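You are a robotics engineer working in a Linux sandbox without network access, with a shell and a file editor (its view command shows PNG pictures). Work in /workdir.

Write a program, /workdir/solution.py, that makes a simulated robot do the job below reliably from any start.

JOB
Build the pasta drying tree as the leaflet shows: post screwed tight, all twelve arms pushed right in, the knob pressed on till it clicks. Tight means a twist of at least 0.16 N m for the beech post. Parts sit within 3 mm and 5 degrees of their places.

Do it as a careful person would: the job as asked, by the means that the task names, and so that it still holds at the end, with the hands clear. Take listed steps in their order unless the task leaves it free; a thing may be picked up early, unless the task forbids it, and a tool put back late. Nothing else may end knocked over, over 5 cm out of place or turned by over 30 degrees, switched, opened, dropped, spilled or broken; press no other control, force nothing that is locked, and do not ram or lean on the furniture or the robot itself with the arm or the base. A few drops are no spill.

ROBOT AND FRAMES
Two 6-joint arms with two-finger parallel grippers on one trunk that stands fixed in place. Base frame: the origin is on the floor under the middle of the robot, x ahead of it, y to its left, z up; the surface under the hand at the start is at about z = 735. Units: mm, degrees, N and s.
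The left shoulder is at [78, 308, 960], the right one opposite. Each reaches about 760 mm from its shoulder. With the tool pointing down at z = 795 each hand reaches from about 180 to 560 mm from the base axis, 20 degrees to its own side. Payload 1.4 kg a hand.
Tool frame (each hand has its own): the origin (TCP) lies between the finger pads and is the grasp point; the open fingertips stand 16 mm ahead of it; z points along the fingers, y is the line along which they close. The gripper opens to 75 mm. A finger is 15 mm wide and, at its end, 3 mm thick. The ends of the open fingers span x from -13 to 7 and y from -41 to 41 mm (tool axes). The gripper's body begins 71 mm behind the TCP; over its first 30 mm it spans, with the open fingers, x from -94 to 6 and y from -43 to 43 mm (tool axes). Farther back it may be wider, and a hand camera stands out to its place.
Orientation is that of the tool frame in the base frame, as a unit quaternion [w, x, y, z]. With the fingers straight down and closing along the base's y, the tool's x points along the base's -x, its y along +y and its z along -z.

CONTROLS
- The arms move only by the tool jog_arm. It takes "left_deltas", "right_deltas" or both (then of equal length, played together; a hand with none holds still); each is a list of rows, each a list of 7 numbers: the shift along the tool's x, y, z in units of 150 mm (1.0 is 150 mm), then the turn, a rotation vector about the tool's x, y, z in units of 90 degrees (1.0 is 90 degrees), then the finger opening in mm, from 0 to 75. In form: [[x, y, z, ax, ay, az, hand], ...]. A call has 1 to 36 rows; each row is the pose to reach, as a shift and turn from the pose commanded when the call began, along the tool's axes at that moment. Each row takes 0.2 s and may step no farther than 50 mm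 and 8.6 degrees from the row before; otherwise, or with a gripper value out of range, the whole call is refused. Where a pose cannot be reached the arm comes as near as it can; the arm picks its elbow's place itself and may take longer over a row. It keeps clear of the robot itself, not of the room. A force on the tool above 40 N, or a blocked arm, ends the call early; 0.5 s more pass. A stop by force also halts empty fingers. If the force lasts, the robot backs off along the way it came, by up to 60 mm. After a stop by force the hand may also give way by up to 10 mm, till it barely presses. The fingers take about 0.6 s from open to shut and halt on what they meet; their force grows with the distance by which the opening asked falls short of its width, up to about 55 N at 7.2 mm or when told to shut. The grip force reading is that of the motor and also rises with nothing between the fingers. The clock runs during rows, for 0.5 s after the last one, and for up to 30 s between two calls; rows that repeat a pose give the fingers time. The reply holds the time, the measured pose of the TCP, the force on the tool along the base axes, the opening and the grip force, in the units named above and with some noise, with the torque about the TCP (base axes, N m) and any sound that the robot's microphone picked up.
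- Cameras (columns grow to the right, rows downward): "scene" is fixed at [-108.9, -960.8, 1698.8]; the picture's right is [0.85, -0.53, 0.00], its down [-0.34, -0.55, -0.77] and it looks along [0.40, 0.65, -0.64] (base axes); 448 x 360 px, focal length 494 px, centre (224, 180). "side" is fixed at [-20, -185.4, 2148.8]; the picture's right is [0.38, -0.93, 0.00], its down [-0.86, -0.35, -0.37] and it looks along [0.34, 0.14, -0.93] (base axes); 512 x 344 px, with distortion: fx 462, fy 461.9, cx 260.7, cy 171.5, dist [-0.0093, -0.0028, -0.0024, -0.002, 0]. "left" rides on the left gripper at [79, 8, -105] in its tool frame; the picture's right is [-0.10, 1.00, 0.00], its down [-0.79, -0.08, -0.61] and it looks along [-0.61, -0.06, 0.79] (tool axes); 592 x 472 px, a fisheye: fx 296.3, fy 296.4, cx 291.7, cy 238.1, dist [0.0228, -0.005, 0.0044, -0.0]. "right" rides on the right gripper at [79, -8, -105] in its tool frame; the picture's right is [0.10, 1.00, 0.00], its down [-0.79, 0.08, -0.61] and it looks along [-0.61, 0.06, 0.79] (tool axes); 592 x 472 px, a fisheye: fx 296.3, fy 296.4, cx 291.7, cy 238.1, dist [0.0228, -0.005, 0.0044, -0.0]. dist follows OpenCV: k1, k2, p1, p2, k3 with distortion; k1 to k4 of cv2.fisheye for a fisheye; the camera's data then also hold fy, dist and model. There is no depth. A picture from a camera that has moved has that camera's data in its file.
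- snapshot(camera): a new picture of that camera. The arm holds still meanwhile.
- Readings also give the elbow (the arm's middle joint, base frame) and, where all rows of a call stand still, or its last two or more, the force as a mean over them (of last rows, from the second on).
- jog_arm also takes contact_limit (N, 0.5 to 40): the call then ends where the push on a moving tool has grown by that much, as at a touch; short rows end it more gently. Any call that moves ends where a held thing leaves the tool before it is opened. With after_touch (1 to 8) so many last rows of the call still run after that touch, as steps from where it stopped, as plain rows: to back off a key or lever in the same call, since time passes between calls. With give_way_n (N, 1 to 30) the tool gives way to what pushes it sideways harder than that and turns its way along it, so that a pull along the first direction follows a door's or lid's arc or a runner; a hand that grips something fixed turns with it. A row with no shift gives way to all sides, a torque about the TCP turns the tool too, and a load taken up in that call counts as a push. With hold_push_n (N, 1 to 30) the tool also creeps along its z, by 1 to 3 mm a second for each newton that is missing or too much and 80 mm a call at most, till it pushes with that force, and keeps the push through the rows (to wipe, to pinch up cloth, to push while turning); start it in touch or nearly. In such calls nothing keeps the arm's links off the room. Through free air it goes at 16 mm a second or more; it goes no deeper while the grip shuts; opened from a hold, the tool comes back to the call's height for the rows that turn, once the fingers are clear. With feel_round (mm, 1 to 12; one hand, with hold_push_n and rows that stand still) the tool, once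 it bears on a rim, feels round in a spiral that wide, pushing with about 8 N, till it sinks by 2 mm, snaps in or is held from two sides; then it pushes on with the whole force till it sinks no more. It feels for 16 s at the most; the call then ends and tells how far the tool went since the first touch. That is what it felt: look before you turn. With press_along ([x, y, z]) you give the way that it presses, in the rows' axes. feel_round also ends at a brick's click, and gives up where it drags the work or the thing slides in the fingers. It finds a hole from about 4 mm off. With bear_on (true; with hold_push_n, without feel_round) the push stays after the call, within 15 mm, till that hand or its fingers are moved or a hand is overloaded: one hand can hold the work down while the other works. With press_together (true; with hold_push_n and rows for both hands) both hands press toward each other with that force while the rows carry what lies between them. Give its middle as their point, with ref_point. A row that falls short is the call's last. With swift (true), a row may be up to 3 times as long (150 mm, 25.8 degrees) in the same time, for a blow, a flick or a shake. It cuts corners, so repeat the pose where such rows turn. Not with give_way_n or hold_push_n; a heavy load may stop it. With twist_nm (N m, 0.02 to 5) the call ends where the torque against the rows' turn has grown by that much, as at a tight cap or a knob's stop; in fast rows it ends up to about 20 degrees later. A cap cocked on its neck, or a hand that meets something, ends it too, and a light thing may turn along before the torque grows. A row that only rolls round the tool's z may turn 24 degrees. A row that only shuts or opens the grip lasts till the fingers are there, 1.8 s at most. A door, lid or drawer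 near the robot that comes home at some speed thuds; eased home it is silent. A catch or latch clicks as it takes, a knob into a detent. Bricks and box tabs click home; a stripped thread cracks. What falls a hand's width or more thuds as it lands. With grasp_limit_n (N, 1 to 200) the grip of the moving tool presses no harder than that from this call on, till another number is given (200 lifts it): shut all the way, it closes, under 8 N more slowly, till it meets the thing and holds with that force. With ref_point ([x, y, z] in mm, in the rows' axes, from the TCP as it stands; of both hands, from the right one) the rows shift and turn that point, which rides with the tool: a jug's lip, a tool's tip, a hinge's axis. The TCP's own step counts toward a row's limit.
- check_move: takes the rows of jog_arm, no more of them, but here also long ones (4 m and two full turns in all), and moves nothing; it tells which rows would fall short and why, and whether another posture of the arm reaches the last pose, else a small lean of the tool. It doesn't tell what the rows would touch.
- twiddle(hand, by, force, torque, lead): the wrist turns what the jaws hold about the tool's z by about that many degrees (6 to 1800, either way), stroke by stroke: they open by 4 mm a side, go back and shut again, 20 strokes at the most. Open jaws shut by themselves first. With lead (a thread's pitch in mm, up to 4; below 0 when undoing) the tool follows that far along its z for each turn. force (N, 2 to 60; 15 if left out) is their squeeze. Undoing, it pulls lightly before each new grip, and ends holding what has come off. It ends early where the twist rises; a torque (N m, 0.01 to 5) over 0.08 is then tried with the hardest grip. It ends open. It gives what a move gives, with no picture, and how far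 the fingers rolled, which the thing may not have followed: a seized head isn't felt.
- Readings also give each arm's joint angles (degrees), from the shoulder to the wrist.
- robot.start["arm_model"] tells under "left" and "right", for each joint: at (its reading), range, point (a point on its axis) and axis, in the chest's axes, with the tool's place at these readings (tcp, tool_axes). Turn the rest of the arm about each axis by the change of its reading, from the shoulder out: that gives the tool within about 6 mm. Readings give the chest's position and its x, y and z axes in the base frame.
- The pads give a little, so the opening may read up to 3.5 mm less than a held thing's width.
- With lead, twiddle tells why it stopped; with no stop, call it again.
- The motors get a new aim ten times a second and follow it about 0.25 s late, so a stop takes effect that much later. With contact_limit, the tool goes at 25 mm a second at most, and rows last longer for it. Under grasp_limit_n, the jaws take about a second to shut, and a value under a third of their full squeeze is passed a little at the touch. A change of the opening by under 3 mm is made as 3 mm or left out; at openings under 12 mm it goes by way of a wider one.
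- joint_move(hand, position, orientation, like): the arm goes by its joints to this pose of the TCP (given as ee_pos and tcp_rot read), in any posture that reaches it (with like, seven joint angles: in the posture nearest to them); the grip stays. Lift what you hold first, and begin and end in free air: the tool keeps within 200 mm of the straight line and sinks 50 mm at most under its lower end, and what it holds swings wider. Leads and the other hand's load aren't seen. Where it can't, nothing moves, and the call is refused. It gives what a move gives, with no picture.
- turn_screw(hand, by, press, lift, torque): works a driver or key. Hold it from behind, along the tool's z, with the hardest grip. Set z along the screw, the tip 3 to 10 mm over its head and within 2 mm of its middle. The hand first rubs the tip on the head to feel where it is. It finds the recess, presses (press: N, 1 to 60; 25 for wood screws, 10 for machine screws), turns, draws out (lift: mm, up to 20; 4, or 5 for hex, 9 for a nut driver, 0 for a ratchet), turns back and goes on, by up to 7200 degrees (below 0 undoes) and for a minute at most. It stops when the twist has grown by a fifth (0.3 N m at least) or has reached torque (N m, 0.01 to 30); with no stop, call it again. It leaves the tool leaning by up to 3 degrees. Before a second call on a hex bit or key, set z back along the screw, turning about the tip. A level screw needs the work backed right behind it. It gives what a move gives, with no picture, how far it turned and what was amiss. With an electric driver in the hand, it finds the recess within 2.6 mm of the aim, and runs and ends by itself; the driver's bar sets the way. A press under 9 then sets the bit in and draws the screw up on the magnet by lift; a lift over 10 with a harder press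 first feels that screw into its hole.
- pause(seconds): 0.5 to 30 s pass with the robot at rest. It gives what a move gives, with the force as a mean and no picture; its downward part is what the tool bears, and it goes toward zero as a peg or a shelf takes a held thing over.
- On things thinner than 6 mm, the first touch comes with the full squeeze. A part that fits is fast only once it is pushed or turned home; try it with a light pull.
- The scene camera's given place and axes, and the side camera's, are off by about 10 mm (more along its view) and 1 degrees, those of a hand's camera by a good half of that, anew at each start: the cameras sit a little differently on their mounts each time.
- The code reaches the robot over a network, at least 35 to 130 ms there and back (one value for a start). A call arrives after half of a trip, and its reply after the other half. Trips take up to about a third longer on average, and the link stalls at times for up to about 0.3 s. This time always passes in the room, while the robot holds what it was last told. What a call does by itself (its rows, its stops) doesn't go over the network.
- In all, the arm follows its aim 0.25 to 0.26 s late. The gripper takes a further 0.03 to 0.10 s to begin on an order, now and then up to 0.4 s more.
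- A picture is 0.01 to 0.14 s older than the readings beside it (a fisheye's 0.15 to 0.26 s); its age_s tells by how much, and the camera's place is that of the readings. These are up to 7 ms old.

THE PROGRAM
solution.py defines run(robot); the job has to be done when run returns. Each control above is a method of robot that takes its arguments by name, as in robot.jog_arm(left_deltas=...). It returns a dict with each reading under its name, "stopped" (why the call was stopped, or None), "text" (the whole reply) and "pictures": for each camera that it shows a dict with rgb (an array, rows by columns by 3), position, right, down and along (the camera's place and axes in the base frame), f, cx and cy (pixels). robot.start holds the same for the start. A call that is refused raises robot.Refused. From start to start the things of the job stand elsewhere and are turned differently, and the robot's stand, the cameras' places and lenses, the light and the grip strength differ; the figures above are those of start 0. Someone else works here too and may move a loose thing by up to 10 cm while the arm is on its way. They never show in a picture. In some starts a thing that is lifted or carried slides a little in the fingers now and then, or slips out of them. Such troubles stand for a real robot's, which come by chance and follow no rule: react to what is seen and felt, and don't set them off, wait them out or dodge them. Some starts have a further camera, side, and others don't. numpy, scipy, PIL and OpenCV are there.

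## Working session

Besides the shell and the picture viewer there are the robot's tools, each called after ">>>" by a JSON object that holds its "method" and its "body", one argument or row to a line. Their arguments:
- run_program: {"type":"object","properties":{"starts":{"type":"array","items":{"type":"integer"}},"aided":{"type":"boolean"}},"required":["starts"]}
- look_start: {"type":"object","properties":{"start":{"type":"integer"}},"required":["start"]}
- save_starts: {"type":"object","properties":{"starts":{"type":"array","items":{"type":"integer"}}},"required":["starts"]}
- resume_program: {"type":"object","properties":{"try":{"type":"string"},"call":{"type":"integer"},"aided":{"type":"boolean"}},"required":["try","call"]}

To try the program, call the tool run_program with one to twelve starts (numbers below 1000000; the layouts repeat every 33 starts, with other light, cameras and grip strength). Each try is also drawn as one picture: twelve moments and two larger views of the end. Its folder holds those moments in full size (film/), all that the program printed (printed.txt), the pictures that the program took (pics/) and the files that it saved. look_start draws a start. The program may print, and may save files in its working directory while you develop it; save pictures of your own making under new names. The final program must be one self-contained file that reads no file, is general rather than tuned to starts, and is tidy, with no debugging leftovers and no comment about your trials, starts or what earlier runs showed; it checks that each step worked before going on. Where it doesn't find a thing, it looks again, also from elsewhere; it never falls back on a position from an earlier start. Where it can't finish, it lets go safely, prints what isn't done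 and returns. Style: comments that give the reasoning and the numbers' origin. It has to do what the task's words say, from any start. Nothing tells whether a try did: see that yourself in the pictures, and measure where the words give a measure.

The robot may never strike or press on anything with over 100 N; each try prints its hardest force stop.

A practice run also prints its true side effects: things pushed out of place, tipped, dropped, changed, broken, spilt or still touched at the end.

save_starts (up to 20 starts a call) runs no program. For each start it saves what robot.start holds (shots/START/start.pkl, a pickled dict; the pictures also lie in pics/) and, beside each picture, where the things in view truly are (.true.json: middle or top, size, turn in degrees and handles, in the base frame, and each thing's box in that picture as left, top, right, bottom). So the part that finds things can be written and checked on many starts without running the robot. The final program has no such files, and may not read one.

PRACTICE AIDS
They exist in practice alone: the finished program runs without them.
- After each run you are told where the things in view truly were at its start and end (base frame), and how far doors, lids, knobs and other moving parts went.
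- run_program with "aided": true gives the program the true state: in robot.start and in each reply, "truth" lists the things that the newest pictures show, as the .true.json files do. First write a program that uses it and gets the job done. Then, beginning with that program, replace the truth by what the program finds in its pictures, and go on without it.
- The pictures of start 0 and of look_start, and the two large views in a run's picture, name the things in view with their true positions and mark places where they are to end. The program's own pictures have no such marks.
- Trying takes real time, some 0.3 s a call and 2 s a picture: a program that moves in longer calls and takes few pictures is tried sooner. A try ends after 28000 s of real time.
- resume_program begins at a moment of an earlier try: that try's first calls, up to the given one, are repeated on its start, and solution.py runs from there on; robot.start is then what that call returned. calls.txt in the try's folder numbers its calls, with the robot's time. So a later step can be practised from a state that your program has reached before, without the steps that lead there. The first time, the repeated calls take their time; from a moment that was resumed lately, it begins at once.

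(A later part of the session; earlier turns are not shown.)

```bash
cd /workdir; ls -R runs/003_start0; cat runs/003_start0/calls.txt; sed -e "s/'truth':.*//" runs/003_start0/printed.txt | cut -c1-1500 | grep -v '^left_\|^chest' | tail -n +3; head -1 runs/003_start0/printed.txt
```

```text
runs/003_start0:
calls.txt
film
film.png
pics
printed.txt
solution.py

runs/003_start0/film:
00_0s.png
01_0s.png
02_5s.png
03_5s.png
04_5s.png
05_5s.png
06_12s.png
07_12s.png
08_12s.png
09_12s.png
10_12s.png
11_12s.png

runs/003_start0/pics:
000_left.json
000_left.png
000_right.json
000_right.png
000_scene.json
000_scene.png
000_side.json
000_side.png
003_right.json
003_right.png
007_right.json
007_right.png
010_right.json
010_right.png
012_right.json
012_right.png
1 1.4 s jog_arm
2 2.6 s jog_arm
3 2.7 s snapshot
4 2.8 s check_move
5 4.0 s pause
6 5.0 s joint_move
7 5.1 s snapshot
8 6.9 s jog_arm
9 7.2 s snapshot
10 8.6 s jog_arm
11 8.8 s snapshot
12 12.4 s twiddle
3.7964844703674316 time_s: 1.4
right_ee_pos: [346.7, -190.3, 900.5]
right_tcp_rot: [0.001, -0.001, 1.0, 0.003]
right_force: [0.3, -0.3, 0.8]
right_wrist_torque: [-0.03, 0.04, 0.02]
right_gripper_width: 75.0
right_grasp_force: 0.0
right_joint angles: [18.2, 18.7, 0.0, 101.0, 60.1, 89.7, 18.1]
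right_elbow: [159.0, -267.1, 1210.0]
right joints allow a turn about the tool's z of: [100.0, -140.0]
3.3832733631134033 time_s: 2.6
right_ee_pos: [346.6, -190.3, 900.4]
right_tcp_rot: [0.001, -0.001, 1.0, 0.003]
right_force: [0.2, 0.3, 1.4]
right_mean force: [0.03, 0.41, 1.12]
right_wrist_torque: [0.02, 0.06, -0.02]
right_gripper_width: 75.0
right_grasp_force: 0.1
right_joint angles: [18.2, 18.7, 0.0, 101.0, 60.1, 89.7, 18.2]
right_elbow: [159.0, -267.1, 1210.0]
right joints allow a turn about the tool's z of: [100.0, -140.0]
1.752368450164795 taken dict_keys(['stopped', 'text', 'taken', 'truth', 'pictures']) dict_keys(['right'])
0.5775768756866455 {'stopped': None, 'text': 'right hand would fall short: row 1, 2 (row 1: joint 4 at its end (1 is at the shoulder); short by 175.0 mm and 0.0 degrees; no clear posture reaches the last pose from here)', 'right hand would fall short': 'row 1, 2 (row 1: joint 4 at its end (1 is at the shoulder); short by 175.0 mm and 0.0 degrees; no clear posture reaches the last pose from here)', 
2.9717209339141846 {'stopped': None, 'text': 'time_s: 4.0\nleft_ee_pos: [288.4, 419.7, 1006.5]\nleft_tcp_rot: [-0.001, -0.003, 1.0, 0.004]\nleft_force: [-0.7, 1.0, -0.9]\nleft_mean force: [-0.31, 0.23, -0.15]\nleft_wrist_torque: [-0.01, 0.0, -0.02]\nleft_gripper_width: 75.0\nleft_grasp_force: 0.1\nleft_joint angles: [-23.5, 5.6, 0.0, 92.7, 81.6, 90.5, -23.2]\nleft_elbow: [102.0, 318.0, 1223.1]\nright_ee_pos: [346.6, -190.3, 900.4]\nright_tcp_rot: [0.001, -0.001, 1.0, 0.003]\nright_force: [-0.5, 1.0, 0.1]\nright_mean force: [-0.27, 0.47, 1.23]\nright_wrist_torque: [0.0, 0.01, -0.03]\nright_gripper_width: 75.0\nright_grasp_force: 0.1\nright_joint angles: [18.2, 18.7, 0.0, 101.0, 60.1, 89.7, 18.1]\nright_elbow: [159.0, -267.1, 1210.0]\nchest position: [-0.0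, -0.1, 960.0]\nchest axes: [[1.0, 0.0, 0.0], [0.0, 1.0, 0.0], [0.0, 0.0, 1.0]]', 'time_s': 4.0, 'left_ee_pos': [288.4, 419.7, 1006.5], 'left_tcp_rot': [-0.001, -0.003, 1.0, 0.004], 'left_force': [-0.7, 1.0, -0.9], 'left_mean force': [-0.31, 0.23, -0.15], 'left_wrist_torque': [-0.01, 0.0, -0.02], 'left_gripper_width': 75.0, 'left_grasp_force': 0.1, 'left_joint angles': [-23.5, 5.6, 0.0, 92.7, 81.6, 90.5, -23.2], 'left_elbow': [102.0, 318.0, 1223.1], 'right_ee_pos': [346.6, -190.3, 900.4], 'right_tcp_rot': [0.001, -0.001, 1.0, 0.003], 'right_force': [-0.5, 1.0, 0.1], 'right_mean force': [-0.27, 0.47, 1.23], 'right_wrist_torque': [0.0, 0.01, -0.03], 'right_gripper_width': 75.0, 'right_grasp_force': 0.1, 'right_joint angles': [18
2.6305980682373047 {'stopped': None, 'text': 'time_s: 5.0\nleft_ee_pos: [288.3, 419.9, 1006.5]\nleft_tcp_rot: [-0.001, -0.003, 1.0, 0.004]\nleft_force: [-0.2, -0.1, 0.1]\nleft_wrist_torque: [-0.01, 0.0, 0.01]\nleft_gripper_width: 75.0\nleft_grasp_force: 0.0\nleft_joint angles: [-23.5, 5.6, 0.0, 92.7, 81.6, 90.5, -23.2]\nleft_elbow: [102.0, 318.0, 1223.1]\nright_ee_pos: [380.2, -100.4, 860.9]\nright_tcp_rot: [-0.001, 0.0, 1.0, 0.004]\nright_force: [-3.9, -2.0, 0.6]\nright_wrist_torque: [0.04, -0.01, 0.06]\nright_gripper_width: 75.0\nright_grasp_force: 0.0\nright_joint angles: [28.6, 35.6, 0.0, 85.1, 59.3, 89.6, 28.6]\nright_elbow: [212.9, -217.0, 1175.0]\nchest position: [-0.0, -0.1, 960.0]\nchest axes: [[1.0, 0.0, 0.0], [0.0, 1.0, 0.0], [0.0, 0.0, 1.0]]', 'time_s': 5.0, 'left_ee_pos': [288.3, 419.9, 1006.5], 'left_tcp_rot': [-0.001, -0.003, 1.0, 0.004], 'left_force': [-0.2, -0.1, 0.1], 'left_wrist_torque': [-0.01, 0.0, 0.01], 'left_gripper_width': 75.0, 'left_grasp_force': 0.0, 'left_joint angles': [-23.5, 5.6, 0.0, 92.7, 81.6, 90.5, -23.2], 'left_elbow':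 [102.0, 318.0, 1223.1], 'right_ee_pos': [380.2, -100.4, 860.9], 'right_tcp_rot': [-0.001, 0.0, 1.0, 0.004], 'right_force': [-3.9, -2.0, 0.6], 'right_wrist_torque': [0.04, -0.01, 0.06], 'right_gripper_width': 75.0, 'right_grasp_force': 0.0, 'right_joint angles': [28.6, 35.6, 0.0, 85.1, 59.3, 89.6, 28.6], 'right_elbow': [212.9, -217.0, 1175.0], 'chest position': [-0.0, -0.1, 960.0], 'chest axes': [[1.0, 0.0, 0.0], [0.0, 1.0, 0
10.486878871917725 time_s: 6.9
right_ee_pos: [380.0, -100.3, 860.0]
right_tcp_rot: [0.0, -0.001, 1.0, 0.0]
right_force: [-0.7, -0.8, -0.1]
right_mean force: [-0.87, -0.58, -0.19]
right_wrist_torque: [0.03, 0.0, -0.01]
right_gripper_width: 0.0
right_grasp_force: 42.2
right_joint angles: [28.7, 35.7, 0.0, 85.1, 59.2, 90.0, 28.7]
right_elbow: [213.0, -216.0, 1174.1]
right joints allow a turn about the tool's z of: [90.0, -150.0]
18.128609895706177 time_s: 8.6
right_ee_pos: [380.1, -100.4, 860.0]
right_tcp_rot: [0.0, 0.0, 1.0, 0.0]
right_force: [0.9, -0.2, 0.4]
right_mean force: [0.29, -0.08, -0.11]
right_wrist_torque: [-0.02, -0.01, 0.03]
right_gripper_width: 29.9
right_grasp_force: 0.1
right_joint angles: [28.7, 35.7, 0.0, 85.1, 59.2, 90.0, 28.7]
right_elbow: [213.0, -216.0, 1174.1]
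right joints allow a turn about the tool's z of: [90.0, -150.0]
33.53662919998169 {'stopped': 'the jaws are shut, and hold nothing', 'text': 'time_s: 12.4\nleft_ee_pos: [288.4, 419.7, 1006.5]\nleft_tcp_rot: [-0.001, -0.003, 1.0, 0.004]\nleft_force: [-0.5, -0.3, 0.0]\nleft_mean force: [-0.17, 0.1, -0.09]\nleft_wrist_torque: [-0.03, 0.02, 0.01]\nleft_gripper_width: 75.0\nleft_grasp_force: 0.0\nleft_joint angles: [-23.5, 5.6, 0.0, 92.6, 81.6, 90.5, -23.2]\nleft_elbow: [102.0, 318.0, 1223.1]\nright_ee_pos: [380.3, -100.2, 860.3]\nright_tcp_rot: [0.0, 0.0, 1.0, 0.001]\nright_force: [-0.2, -0.4, -0.5]\nright_mean force: [0.31, -0.05, 0.05]\nright_wrist_torque: [0.02, 0.02, 0.01]\nright_gripper_width: 0.0\nright_grasp_force: 0.2\nright_joint angles: [28.7, 35.7, 0.0, 85.0, 59.2, 90.0, 28.7]\nright_elbow: [213.0, -216.0, 1174.1]\nchest position: [-0.0, -0.1, 960.0]\nchest axes: [[1.0, 0.0, 0.0], [0.0, 1.0, 0.0], [0.0, 0.0, 1.0]]\nfingers rolled: 0.0\nstrokes: 0\nstopped: the jaws are shut, and hold nothing', 'time_s': 12.4, 'left_ee_pos': [288.4, 419.7, 1006.5], 'left_tcp_rot': [-0.001, -0.003, 1.0, 0.004], 'left_force': [-0.5, -0.3, 0.0], 'left_mean force': [-0.17, 0.1, -0.09], 'left_wrist_torque': [-0.03, 0.02, 0.01], 'left_gripper_width': 75.0, 'left_grasp_force': 0.0, 'left_joint angles': [-23.5, 5.6, 0.0, 92.6, 81.6, 90.5, -23.2], 'left_elbow': [102.0, 318.0, 1223.1], 'right_ee_pos': [380.3, -100.2, 860.3], 'right_tcp_rot': [0.0, 0.0, 1.0, 0.001], 'right_force': [-0.2, -0.4, -0.5], 'right_mean force': [0.31, -0.05, 0.05], 'right_wrist_torque
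['Refused', 'start']
```

View /workdir/runs/003_start0/film.png

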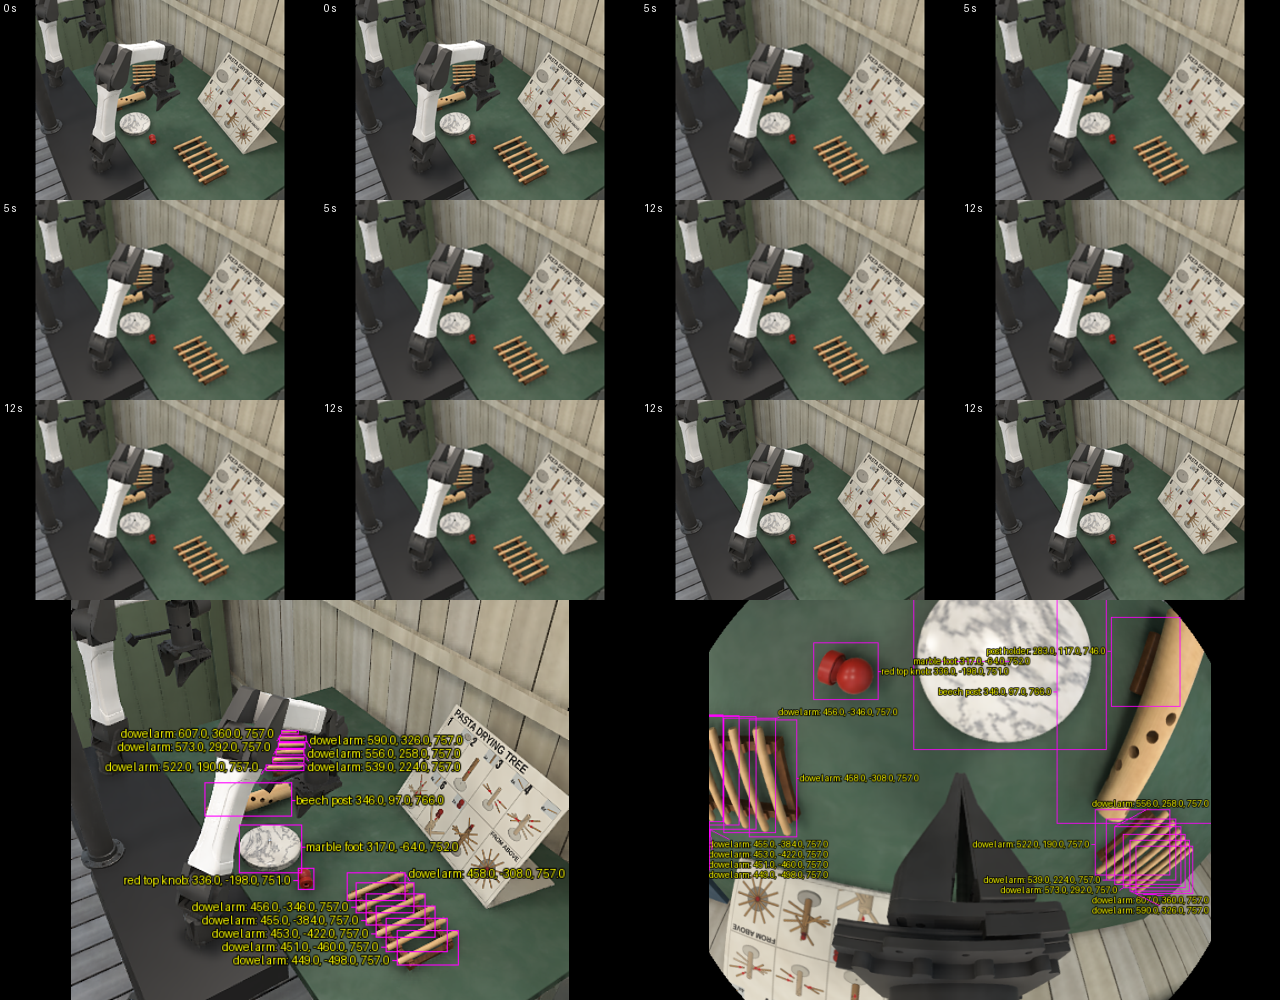

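```bash
cd /workdir; cat > geo.py <<'E'
import numpy as np, json, cv2
from PIL import Image
class Cam:
    def __init__(s,d):
        s.p=np.array(d['position'],float); s.R=np.array([d['right'],d['down'],d['along']],float).T
        s.fx=d['f']; s.fy=d.get('fy',d['f']); s.cx=d['cx']; s.cy=d['cy']; s.model=d.get('model'); s.k=np.array(d.get('dist',[0]*5),float)
    def proj(s,P):
        Q=(np.asarray(P,float)-s.p)@s.R
        if s.model=='fisheye':
            r=np.hypot(Q[...,0],Q[...,1])+1e-9; t=np.arctan2(r,Q[...,2]); k=s.k
            d=t*(1+k[0]*t**2+k[1]*t**4+k[2]*t**6+k[3]*t**8)/r
            x,y=Q[...,0]*d,Q[...,1]*d
        else:
            x,y=Q[...,0]/Q[...,2],Q[...,1]/Q[...,2]
        return np.stack([s.cx+s.fx*x,s.cy+s.fy*y],-1)
    def ray(s,uv):
        uv=np.asarray(uv,float); x=(uv[...,0]-s.cx)/s.fx; y=(uv[...,1]-s.cy)/s.fy
        if s.model=='fisheye':
            d=np.hypot(x,y)+1e-9; t=d.copy(); k=s.k
            for i in range(8): t=d/(1+k[0]*t**2+k[1]*t**4+k[2]*t**6+k[3]*t**8)
            v=np.stack([x/d*np.sin(t),y/d*np.sin(t),np.cos(t)],-1)
        else:
            v=np.stack([x,y,np.ones_like(x)],-1); v/=np.linalg.norm(v,axis=-1,keepdims=True)
        return v@s.R.T
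    def onz(s,uv,z):
        v=s.ray(uv); return s.p+v*((z-s.p[2])/v[...,2])[...,None]
def load(path):
    return np.array(Image.open(path+'.png').convert('RGB')),Cam(json.load(open(path+'.json')))
E
cat > mont.py <<'E'
import sys
from PIL import Image, ImageDraw
# mont.py out cols scale [crop=l,t,r,b] files...
out,cols,sc=sys.argv[1],int(sys.argv[2]),float(sys.argv[3]); fs=sys.argv[4:]; crop=None
if fs[0].startswith('crop='): crop=tuple(map(int,fs[0][5:].split(','))); fs=fs[1:]
ims=[]
for f in fs:
    im=Image.open(f).convert('RGB')
    if crop: im=im.crop(crop)
    im=im.resize((int(im.width*sc),int(im.height*sc)),Image.BICUBIC); ImageDraw.Draw(im).text((4,4),f.split('/')[-1][:-4]+' '+(f.split('/')[1] if f.count('/')>1 else ''),fill=(255,255,0)); ims.append(im)
w=max(i.width for i in ims); h=max(i.height for i in ims)
W=Image.new('RGB',(w*cols,h*((len(ims)+cols-1)//cols)))
for i,im in enumerate(ims): W.paste(im,((i%cols)*w,(i//cols)*h))
W.save(out)
E
python3 -c "
from geo import *
im,c=load('shots/0/pics/000_side')
print(c.onz([[295+68/6,45+522/6],[295+748/6,45+890/6]],735))
print(c.onz([[295+268/6,45+52/6],[295+1057/6,45+445/6]],1000))
im,c=load('shots/0/pics/000_scene')
print(c.onz([[280+70/6,80+585/6],[280+565/6,80+1188/6]],735))
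print(c.onz([[280+400/6,80+82/6]],1000))
"
cat > solution.py <<'E'
import numpy as np, time
from scipy.spatial.transform import Rotation as Rot
def unit(v): v=np.array(v,float); return v/np.linalg.norm(v)
def pose(r,h):
    w=r[h+'_tcp_rot']; return np.array(r[h+'_ee_pos']),Rot.from_quat([w[1],w[2],w[3],w[0]]).as_matrix()
def ori(az,pitch,roll=0):
    # az: heading, pitch: 0 down, 90 level
    return Rot.from_euler('ZY',[az,-pitch],degrees=True).as_matrix()@np.diag([-1.,1,-1])@Rot.from_euler('Z',roll,degrees=True).as_matrix()
def run(robot):
    t0=time.time(); print('t0',t0)
    T={t['name']:t for t in robot.start['truth']}
    def jm(h,p,R,snap=None):
        q=Rot.from_matrix(R).as_quat()
        try: r=robot.joint_move(hand=h,position=[float(a) for a in p],orientation=[q[3],q[0],q[1],q[2]])
        except robot.Refused as e: print('refused',h,p,e); return
        r=robot.pause(seconds=0.5)
        print(h,np.round(p),r[h+'_ee_pos'],r[h+'_joint angles'],r['time_s'],round(time.time()-t0))
        for c in snap or [h]: robot.snapshot(camera=c)
    if T['beech post']['tilt']!=0:
        jm('right',[520,-150,900],ori(0,20))
        jm('right',[520,-350,900],ori(0,20))
        jm('right',[400,-64,800],ori(20,0))
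        jm('right',[410,-220,790],ori(0,0))
        jm('right',[330,-240,790],ori(80,15))
        jm('left',[400,130,840],ori(0,0))
        jm('left',[470,60,830],ori(0,0))
        jm('right',[380,-60,950],ori(0,0))
        jm('left',[400,80,950],ori(0,0),['left','right'])
    else:
        jm('right',[400,100,950],ori(60,45),['right'])
        jm('right',[380,120,900],ori(80,40),['right'])
        jm('right',[360,140,1020],ori(60,40),['right'])
        jm('left',[400,330,920],ori(-60,30),['left'])
        jm('left',[360,300,1000],ori(-60,30),['left','right'])
    print('t1',time.time())
E
```

```text
[[ 694.46943053  -63.59549697  735.        ]
 [ 624.29169921 -478.68507534  735.        ]]
[[ 842.4390942   -89.52737042 1000.        ]
 [ 771.8204227  -500.84468872 1000.        ]]
[[ 678.05591572  -83.09451068  735.        ]
 [ 612.36613468 -496.40949061  735.        ]]
[[ 815.8922783  -115.32749145 1000.        ]]
```

>>> {"method": "run_program", "body": {
  "starts": [0,17],
  "aided": true
}}

```text
start 0: the program ran to its end; ended at 23 s after 28 calls; force stops 0; side effects: none; picture: runs/004_start0/film.png
truly, at the start (base frame, mm): marble foot middle [317.0, -64.0, 752.0], turned 160.0 degrees; dowel arm middle [607.0, 360.0, 757.0], turned -27.0 degrees; dowel arm middle [590.0, 326.0, 757.0], turned -27.0 degrees; dowel arm middle [573.0, 292.0, 757.0], turned -27.0 degrees; dowel arm middle [556.0, 258.0, 757.0], turned -27.0 degrees; dowel arm middle [539.0, 224.0, 757.0], turned -27.0 degrees; dowel arm middle [522.0, 190.0, 757.0], turned -27.0 degrees; dowel arm middle [458.0, -308.0, 757.0], turned -3.0 degrees; dowel arm middle [456.0, -346.0, 757.0], turned -3.0 degrees; dowel arm middle [455.0, -384.0, 757.0], turned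 -3.0 degrees; dowel arm middle [453.0, -422.0, 757.0], turned -3.0 degrees; dowel arm middle [451.0, -460.0, 757.0], turned -3.0 degrees; dowel arm middle [449.0, -498.0, 757.0], turned -3.0 degrees; beech post middle [346.0, 97.0, 766.0], turned -48.0 degrees; red top knob middle [336.0, -198.0, 751.0], turned -110.0 degrees; arm holder middle [454.0, -403.0, 746.0], turned -93.0 degrees
truly, at the end (base frame, mm): marble foot middle [317.0, -64.0, 752.0], turned 160.0 degrees; dowel arm middle [607.0, 360.0, 757.0], turned -27.0 degrees; dowel arm middle [590.0, 326.0, 757.0], turned -27.0 degrees; dowel arm middle [573.0, 292.0, 757.0], turned -27.0 degrees; dowel arm middle [556.0, 258.0, 757.0], turned -27.0 degrees; dowel arm middle [539.0, 224.0, 757.0], turned -27.0 degrees; dowel arm middle [522.0, 190.0, 757.0], turned -27.0 degrees; dowel arm middle [458.0, -308.0, 757.0], turned -3.0 degrees; dowel arm middle [456.0, -346.0, 757.0], turned -3.0 degrees; dowel arm middle [455.0, -384.0, 757.0], turned -3.0 degrees; dowel arm middle [453.0, -422.0, 757.0], turned -3.0 degrees; dowel arm middle [451.0, -460.0, 757.0], turned -3.0 degrees; dowel arm middle [449.0, -498.0, 757.0], turned -3.0 degrees; beech post middle [346.0, 97.0, 766.0], turned -48.0 degrees; red top knob middle [336.0, -198.0, 751.0], turned -110.0 degrees; post holder middle [283.0, 117.0, 746.0], turned -94.0 degrees
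t0 1798472214.4028068
right [ 520 -150  900] [519.9, -149.8, 901.0] [18.6, 40.9, 0.0, 66.7, 53.3, 96.1, 17.7] 2.2 7
right [ 520 -350  900] [520.0, -350.5, 898.3] [-6.4, 35.7, 0.0, 76.1, 48.8, 88.2, -5.7] 4.5 17
right [400 -64 800] [400.8, -62.2, 801.2] [33.3, 49.4, 0.0, 75.2, 54.9, 89.5, 13.3] 7.0 29
right [ 410 -220  790] [409.1, -219.9, 788.8] [11.6, 39.6, 0.0, 96.3, 44.2, 90.2, 11.6] 9.4 41
right [ 330 -240  790] [330.2, -240.8, 789.8] [12.4, 15.6, 0.0, 133.3, 25.2, 76.5, -66.5] 12.0 52
left [400 130 840] [399.6, 129.9, 840.6] [23.9, 37.8, 0.0, 86.3, 55.6, 89.9, 23.7] 14.6 67
left [470  60 830] [470.8, 59.2, 831.4] [27.9, 65.5, 0.0, 37.8, 76.2, 89.9, 27.6] 17.2 79
right [380 -60 950] [379.7, -59.5, 951.1] [33.5, 38.3, 0.0, 60.0, 81.4, 89.9, 33.2] 20.1 91
left [400  80 950] [400.3, 79.2, 948.4] [29.8, 40.9, 0.0, 56.3, 82.9, 89.8, 29.8] 22.4 100
t1 1798472318.547546

start 17: the program ran to its end; ended at 10 s after 16 calls; force stops 0; side effects: none; picture: runs/004_start17/film.png
truly, at the start (base frame, mm): marble foot middle [527.0, 117.0, 752.0], turned 2.0 degrees; dowel arm middle [523.0, 444.0, 757.0], turned 26.0 degrees; dowel arm middle [539.0, 410.0, 757.0], turned 26.0 degrees; dowel arm middle [556.0, 376.0, 757.0], turned 26.0 degrees; dowel arm middle [573.0, 342.0, 757.0], turned 26.0 degrees; dowel arm middle [590.0, 307.0, 757.0], turned 26.0 degrees; dowel arm middle [606.0, 273.0, 757.0], turned 26.0 degrees; dowel arm middle [445.0, -206.0, 757.0], turned 33.0 degrees; dowel arm middle [466.0, -238.0, 757.0], turned 33.0 degrees; dowel arm middle [487.0, -269.0, 757.0], turned 33.0 degrees; dowel arm middle [508.0, -301.0, 757.0], turned 33.0 degrees; dowel arm middle [529.0, -333.0, 757.0], turned 33.0 degrees; dowel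 arm middle [550.0, -365.0, 757.0], turned 33.0 degrees; beech post middle [351.0, 216.0, 872.0], turned -109.0 degrees; red top knob middle [437.0, -91.0, 751.0], turned 116.0 degrees; arm holder middle [497.0, -285.0, 746.0], turned -57.0 degrees
truly, at the end (base frame, mm): marble foot middle [527.0, 117.0, 752.0], turned 2.0 degrees; dowel arm middle [523.0, 444.0, 757.0], turned 26.0 degrees; dowel arm middle [539.0, 410.0, 757.0], turned 26.0 degrees; dowel arm middle [556.0, 376.0, 757.0], turned 26.0 degrees; dowel arm middle [573.0, 342.0, 757.0], turned 26.0 degrees; dowel arm middle [590.0, 307.0, 757.0], turned 26.0 degrees; dowel arm middle [606.0, 273.0, 757.0], turned 26.0 degrees; dowel arm middle [445.0, -206.0, 757.0], turned 33.0 degrees; dowel arm middle [466.0, -238.0, 757.0], turned 33.0 degrees; dowel arm middle [487.0, -269.0, 757.0], turned 33.0 degrees; dowel arm middle [508.0, -301.0, 757.0], turned 33.0 degrees; dowel arm middle [529.0, -333.0, 757.0], turned 33.0 degrees; dowel arm middle [550.0, -365.0, 757.0], turned 33.0 degrees; beech post middle [351.0, 216.0, 872.0], turned -109.0 degrees; red top knob middle [437.0, -91.0, 751.0], turned 116.0 degrees; post holder middle [351.0, 216.0, 746.0], turned -109.0 degrees
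t0 1798472220.15403
right [400 100 950] [400.1, 98.9, 950.5] [47.6, 26.9, 0.0, 86.7, 22.2, 81.5, -8.5] 2.1 8
right [380 120 900] [381.1, 120.0, 901.5] [48.6, 35.9, 0.0, 80.9, 27.3, 71.1, -24.7] 4.1 18
right [ 360  140 1020] [359.0, 140.2, 1017.9] [55.2, 33.4, 0.0, 58.8, 48.1, 86.8, -4.1] 6.2 28
left [400 330 920] [399.1, 330.8, 919.0] [-12.2, 10.4, 0.0, 107.4, 52.4, 62.0, -69.4] 8.4 39
left [ 360  300 1000] [360.8, 299.3, 999.7] [-8.0, -1.5, 0.0, 102.1, 67.2, 62.1, -65.3] 10.4 50
t1 1798472275.449697
```

```bash
cd /workdir; ls runs/004_start0/pics/*.png runs/004_start17/pics/*.png | grep -v 000_ | xargs -n1 basename | tr '\n' ' '; python3 mont.py v/a.png 3 1 $(ls runs/004_start0/pics/*.png | grep -v 000_ | head -9);  python3 mont.py v/b.png 3 1 $(ls runs/004_start17/pics/*.png | grep -v 000_)
```

```text
003_right.png 006_right.png 010_right.png 013_right.png 017_right.png 020_left.png 024_left.png 027_right.png 031_left.png 032_right.png 003_right.png 006_right.png 010_right.png 013_left.png 017_left.png 018_right.png 
```

View /workdir/v/a.png

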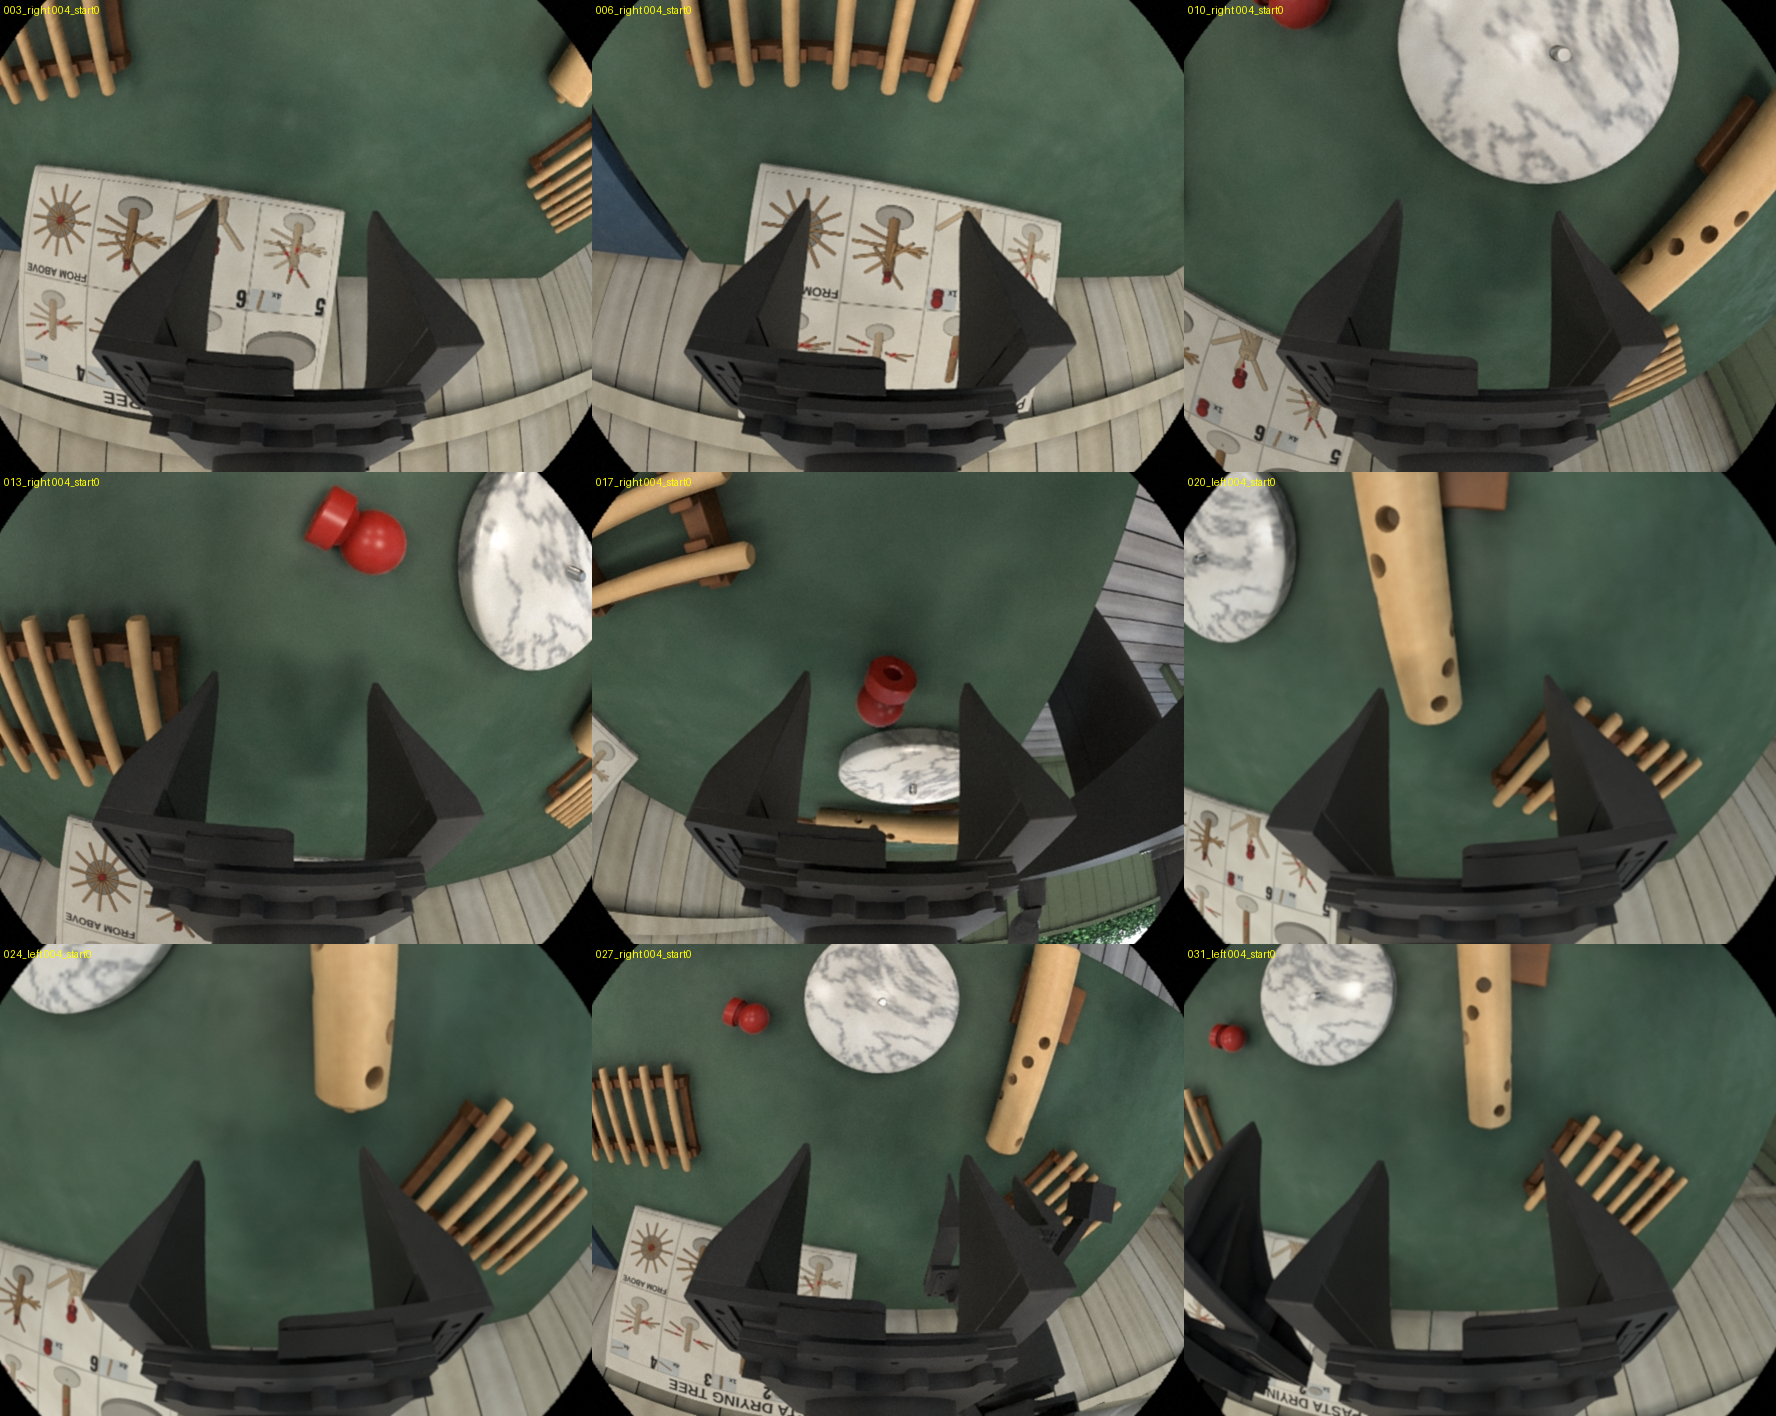

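View /workdir/v/b.png

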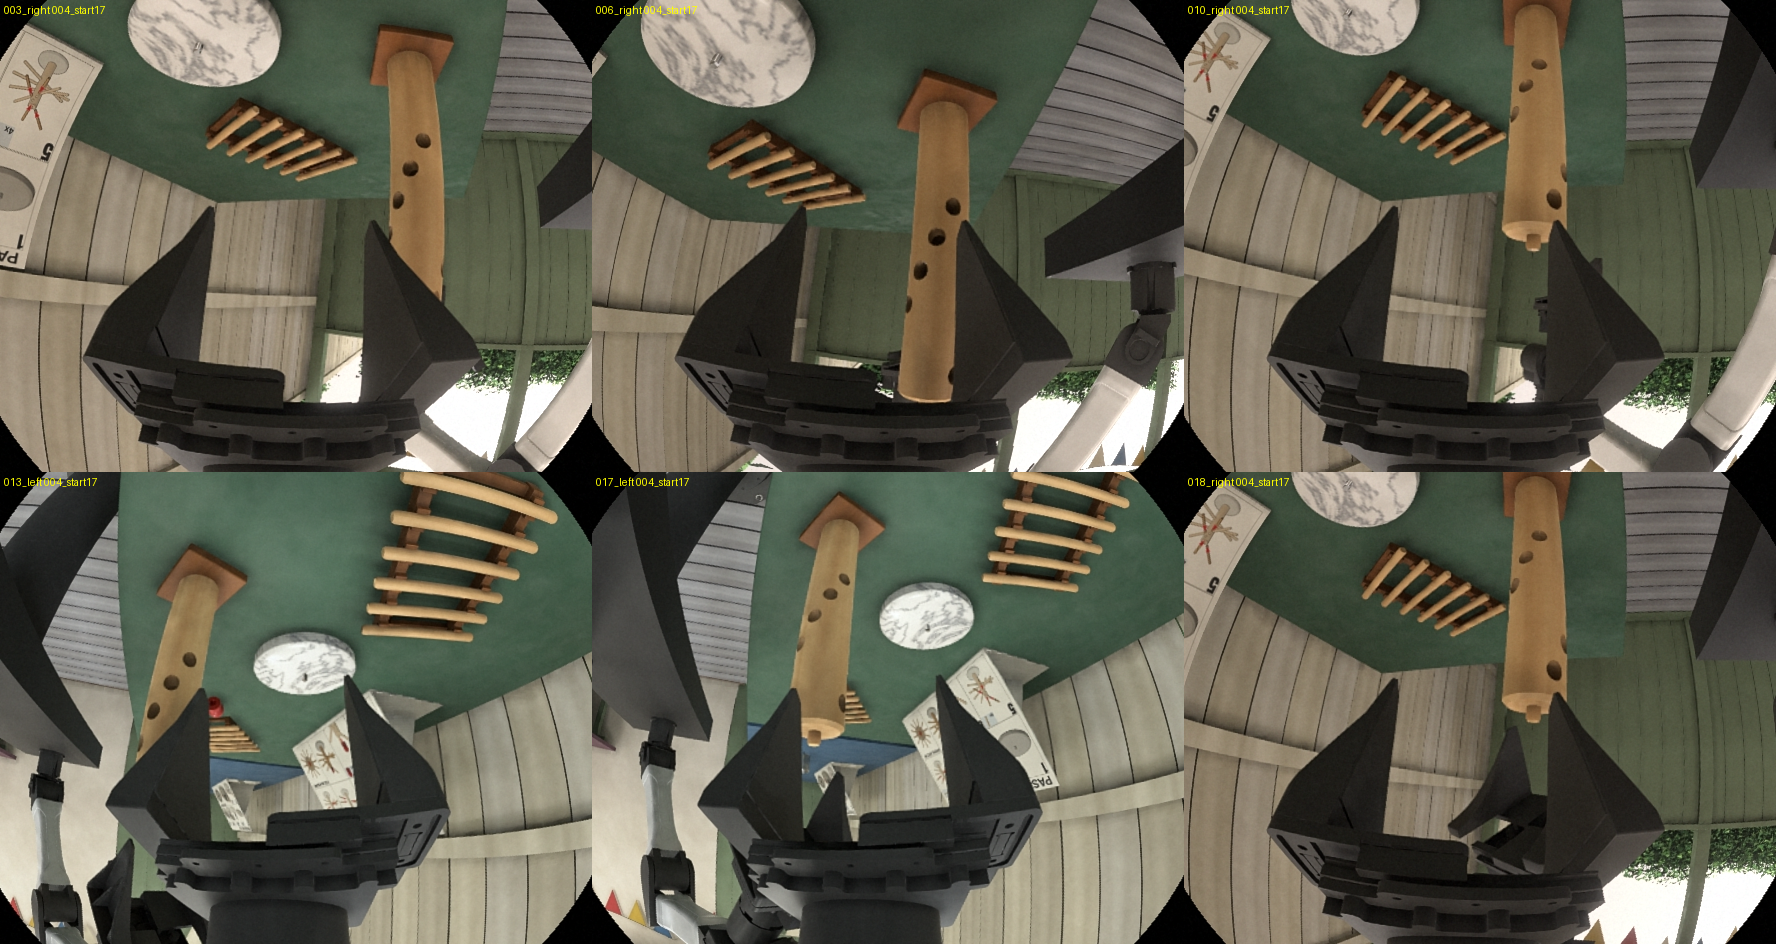

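```bash
cd /workdir; cat > rect.py <<'E'
from geo import *
def view(path,uv,fov,n,up=None):
    im,c=load(path); z=c.ray(np.array(uv,float)); d=np.array([0,0,-1.]) if up is None else up
    x=np.cross(d,z); x/=np.linalg.norm(x); y=np.cross(z,x)
    g=(np.arange(n)-n/2)/(n/2)*np.tan(np.radians(fov/2)); X,Y=np.meshgrid(g,g)
    m=c.proj(c.p+100*(z+X[...,None]*x+Y[...,None]*y)).astype(np.float32)
    return cv2.remap(im,m[...,0],m[...,1],cv2.INTER_CUBIC)
if __name__=='__main__':
    a=[view('runs/004_start0/pics/006_right',[300,245],22,600),view('runs/004_start0/pics/003_right',[298,250],22,600),view('runs/004_start0/pics/003_right',[60,220],20,600),
    view('runs/004_start0/pics/003_right',[50,318],20,600),view('runs/004_start0/pics/010_right',[60,365],20,600),view('runs/004_start17/pics/003_right',[45,95],22,600)]
    Image.fromarray(np.vstack([np.hstack(a[:3]),np.hstack(a[3:])])).save('v/a.png')
E
python3 rect.py
```

```text
(no output)
```

View /workdir/v/a.png

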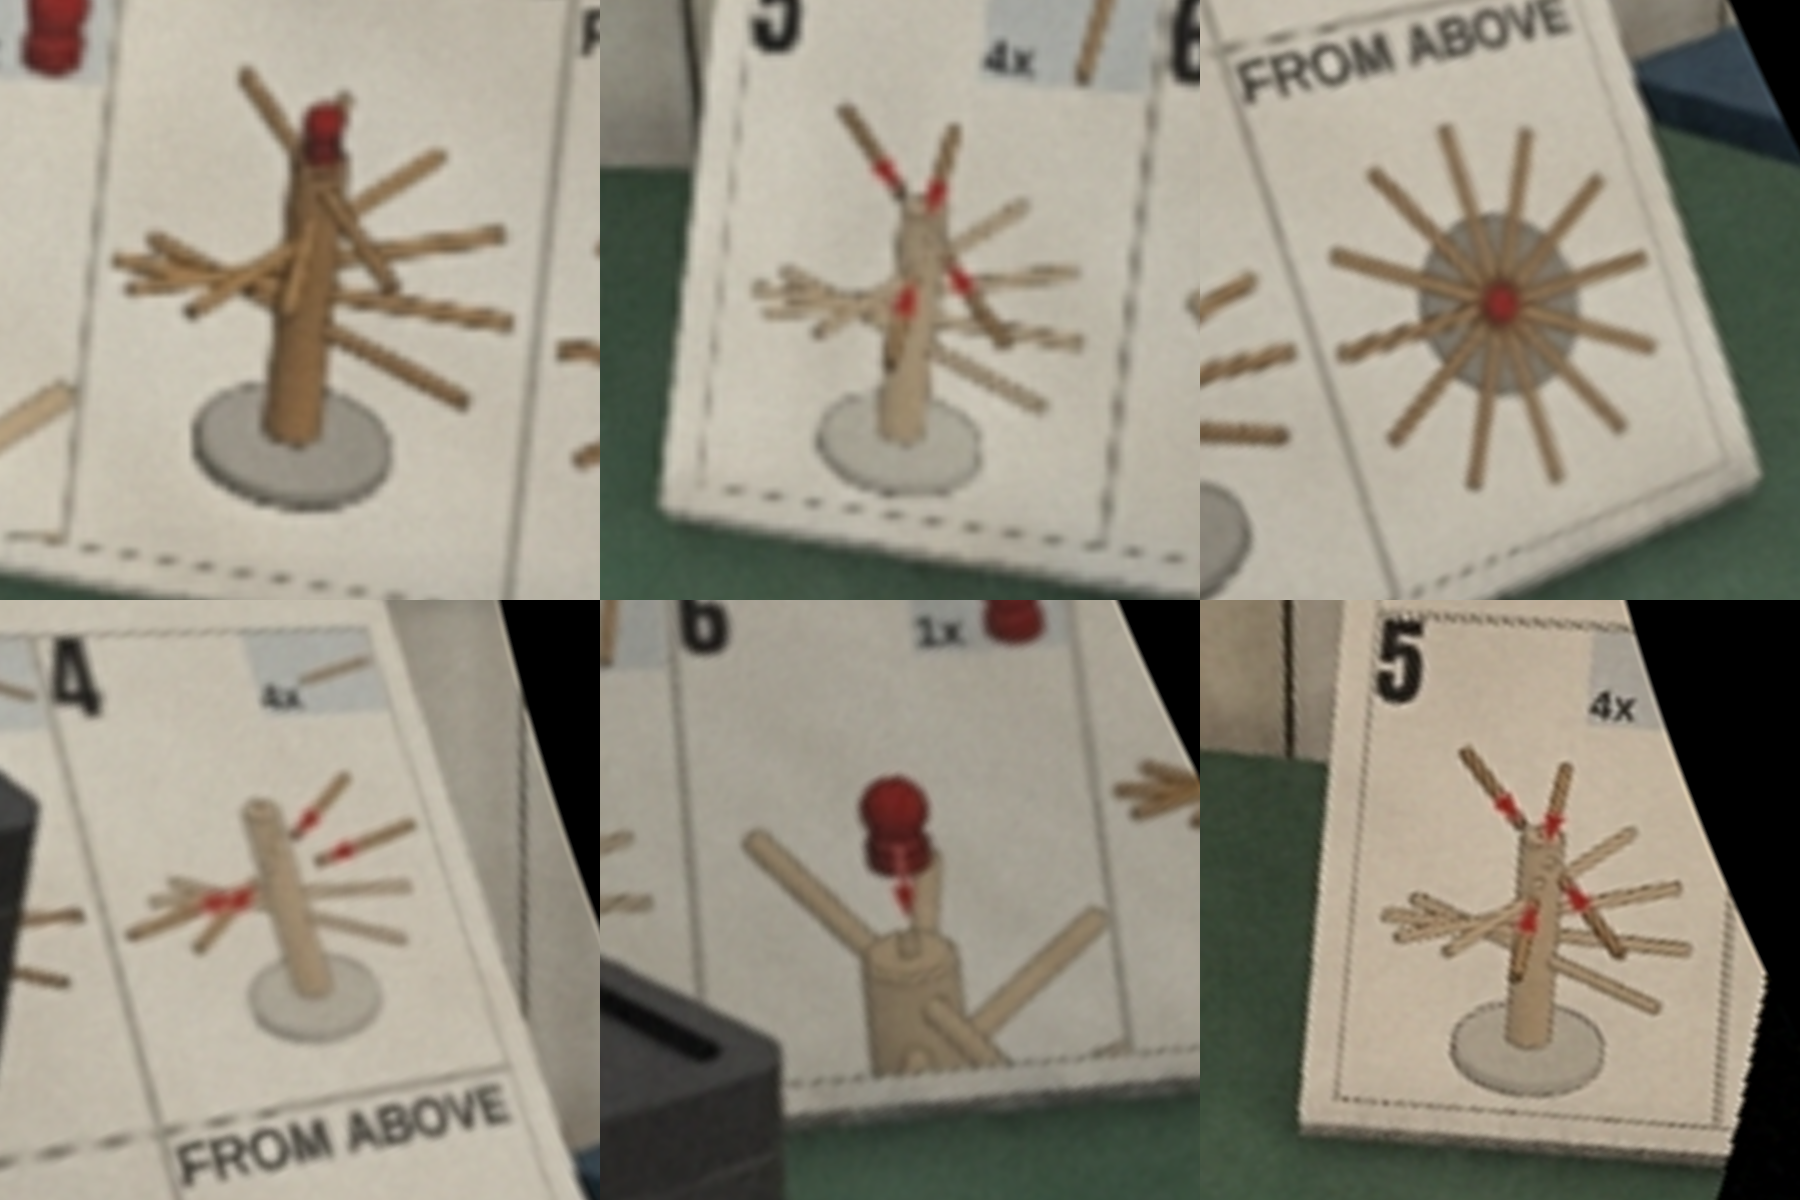

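```bash
cd /workdir; python3 -c "
from PIL import Image
a=Image.open('runs/004_start17/pics/006_right.png').crop((280,60,420,410)).resize((560,1400),Image.BICUBIC)
b=Image.open('runs/004_start17/pics/010_right.png').crop((290,0,410,270)).resize((600,1350),Image.BICUBIC)
c=Image.open('runs/004_start0/pics/020_left.png').crop((160,0,300,270)).resize((700,1350),Image.BICUBIC)
W=Image.new('RGB',(1860,1400)); W.paste(a,(0,0)); W.paste(b,(560,0)); W.paste(c,(1160,0)); W.save('v/a.png')
"
```

```text
(no output)
```

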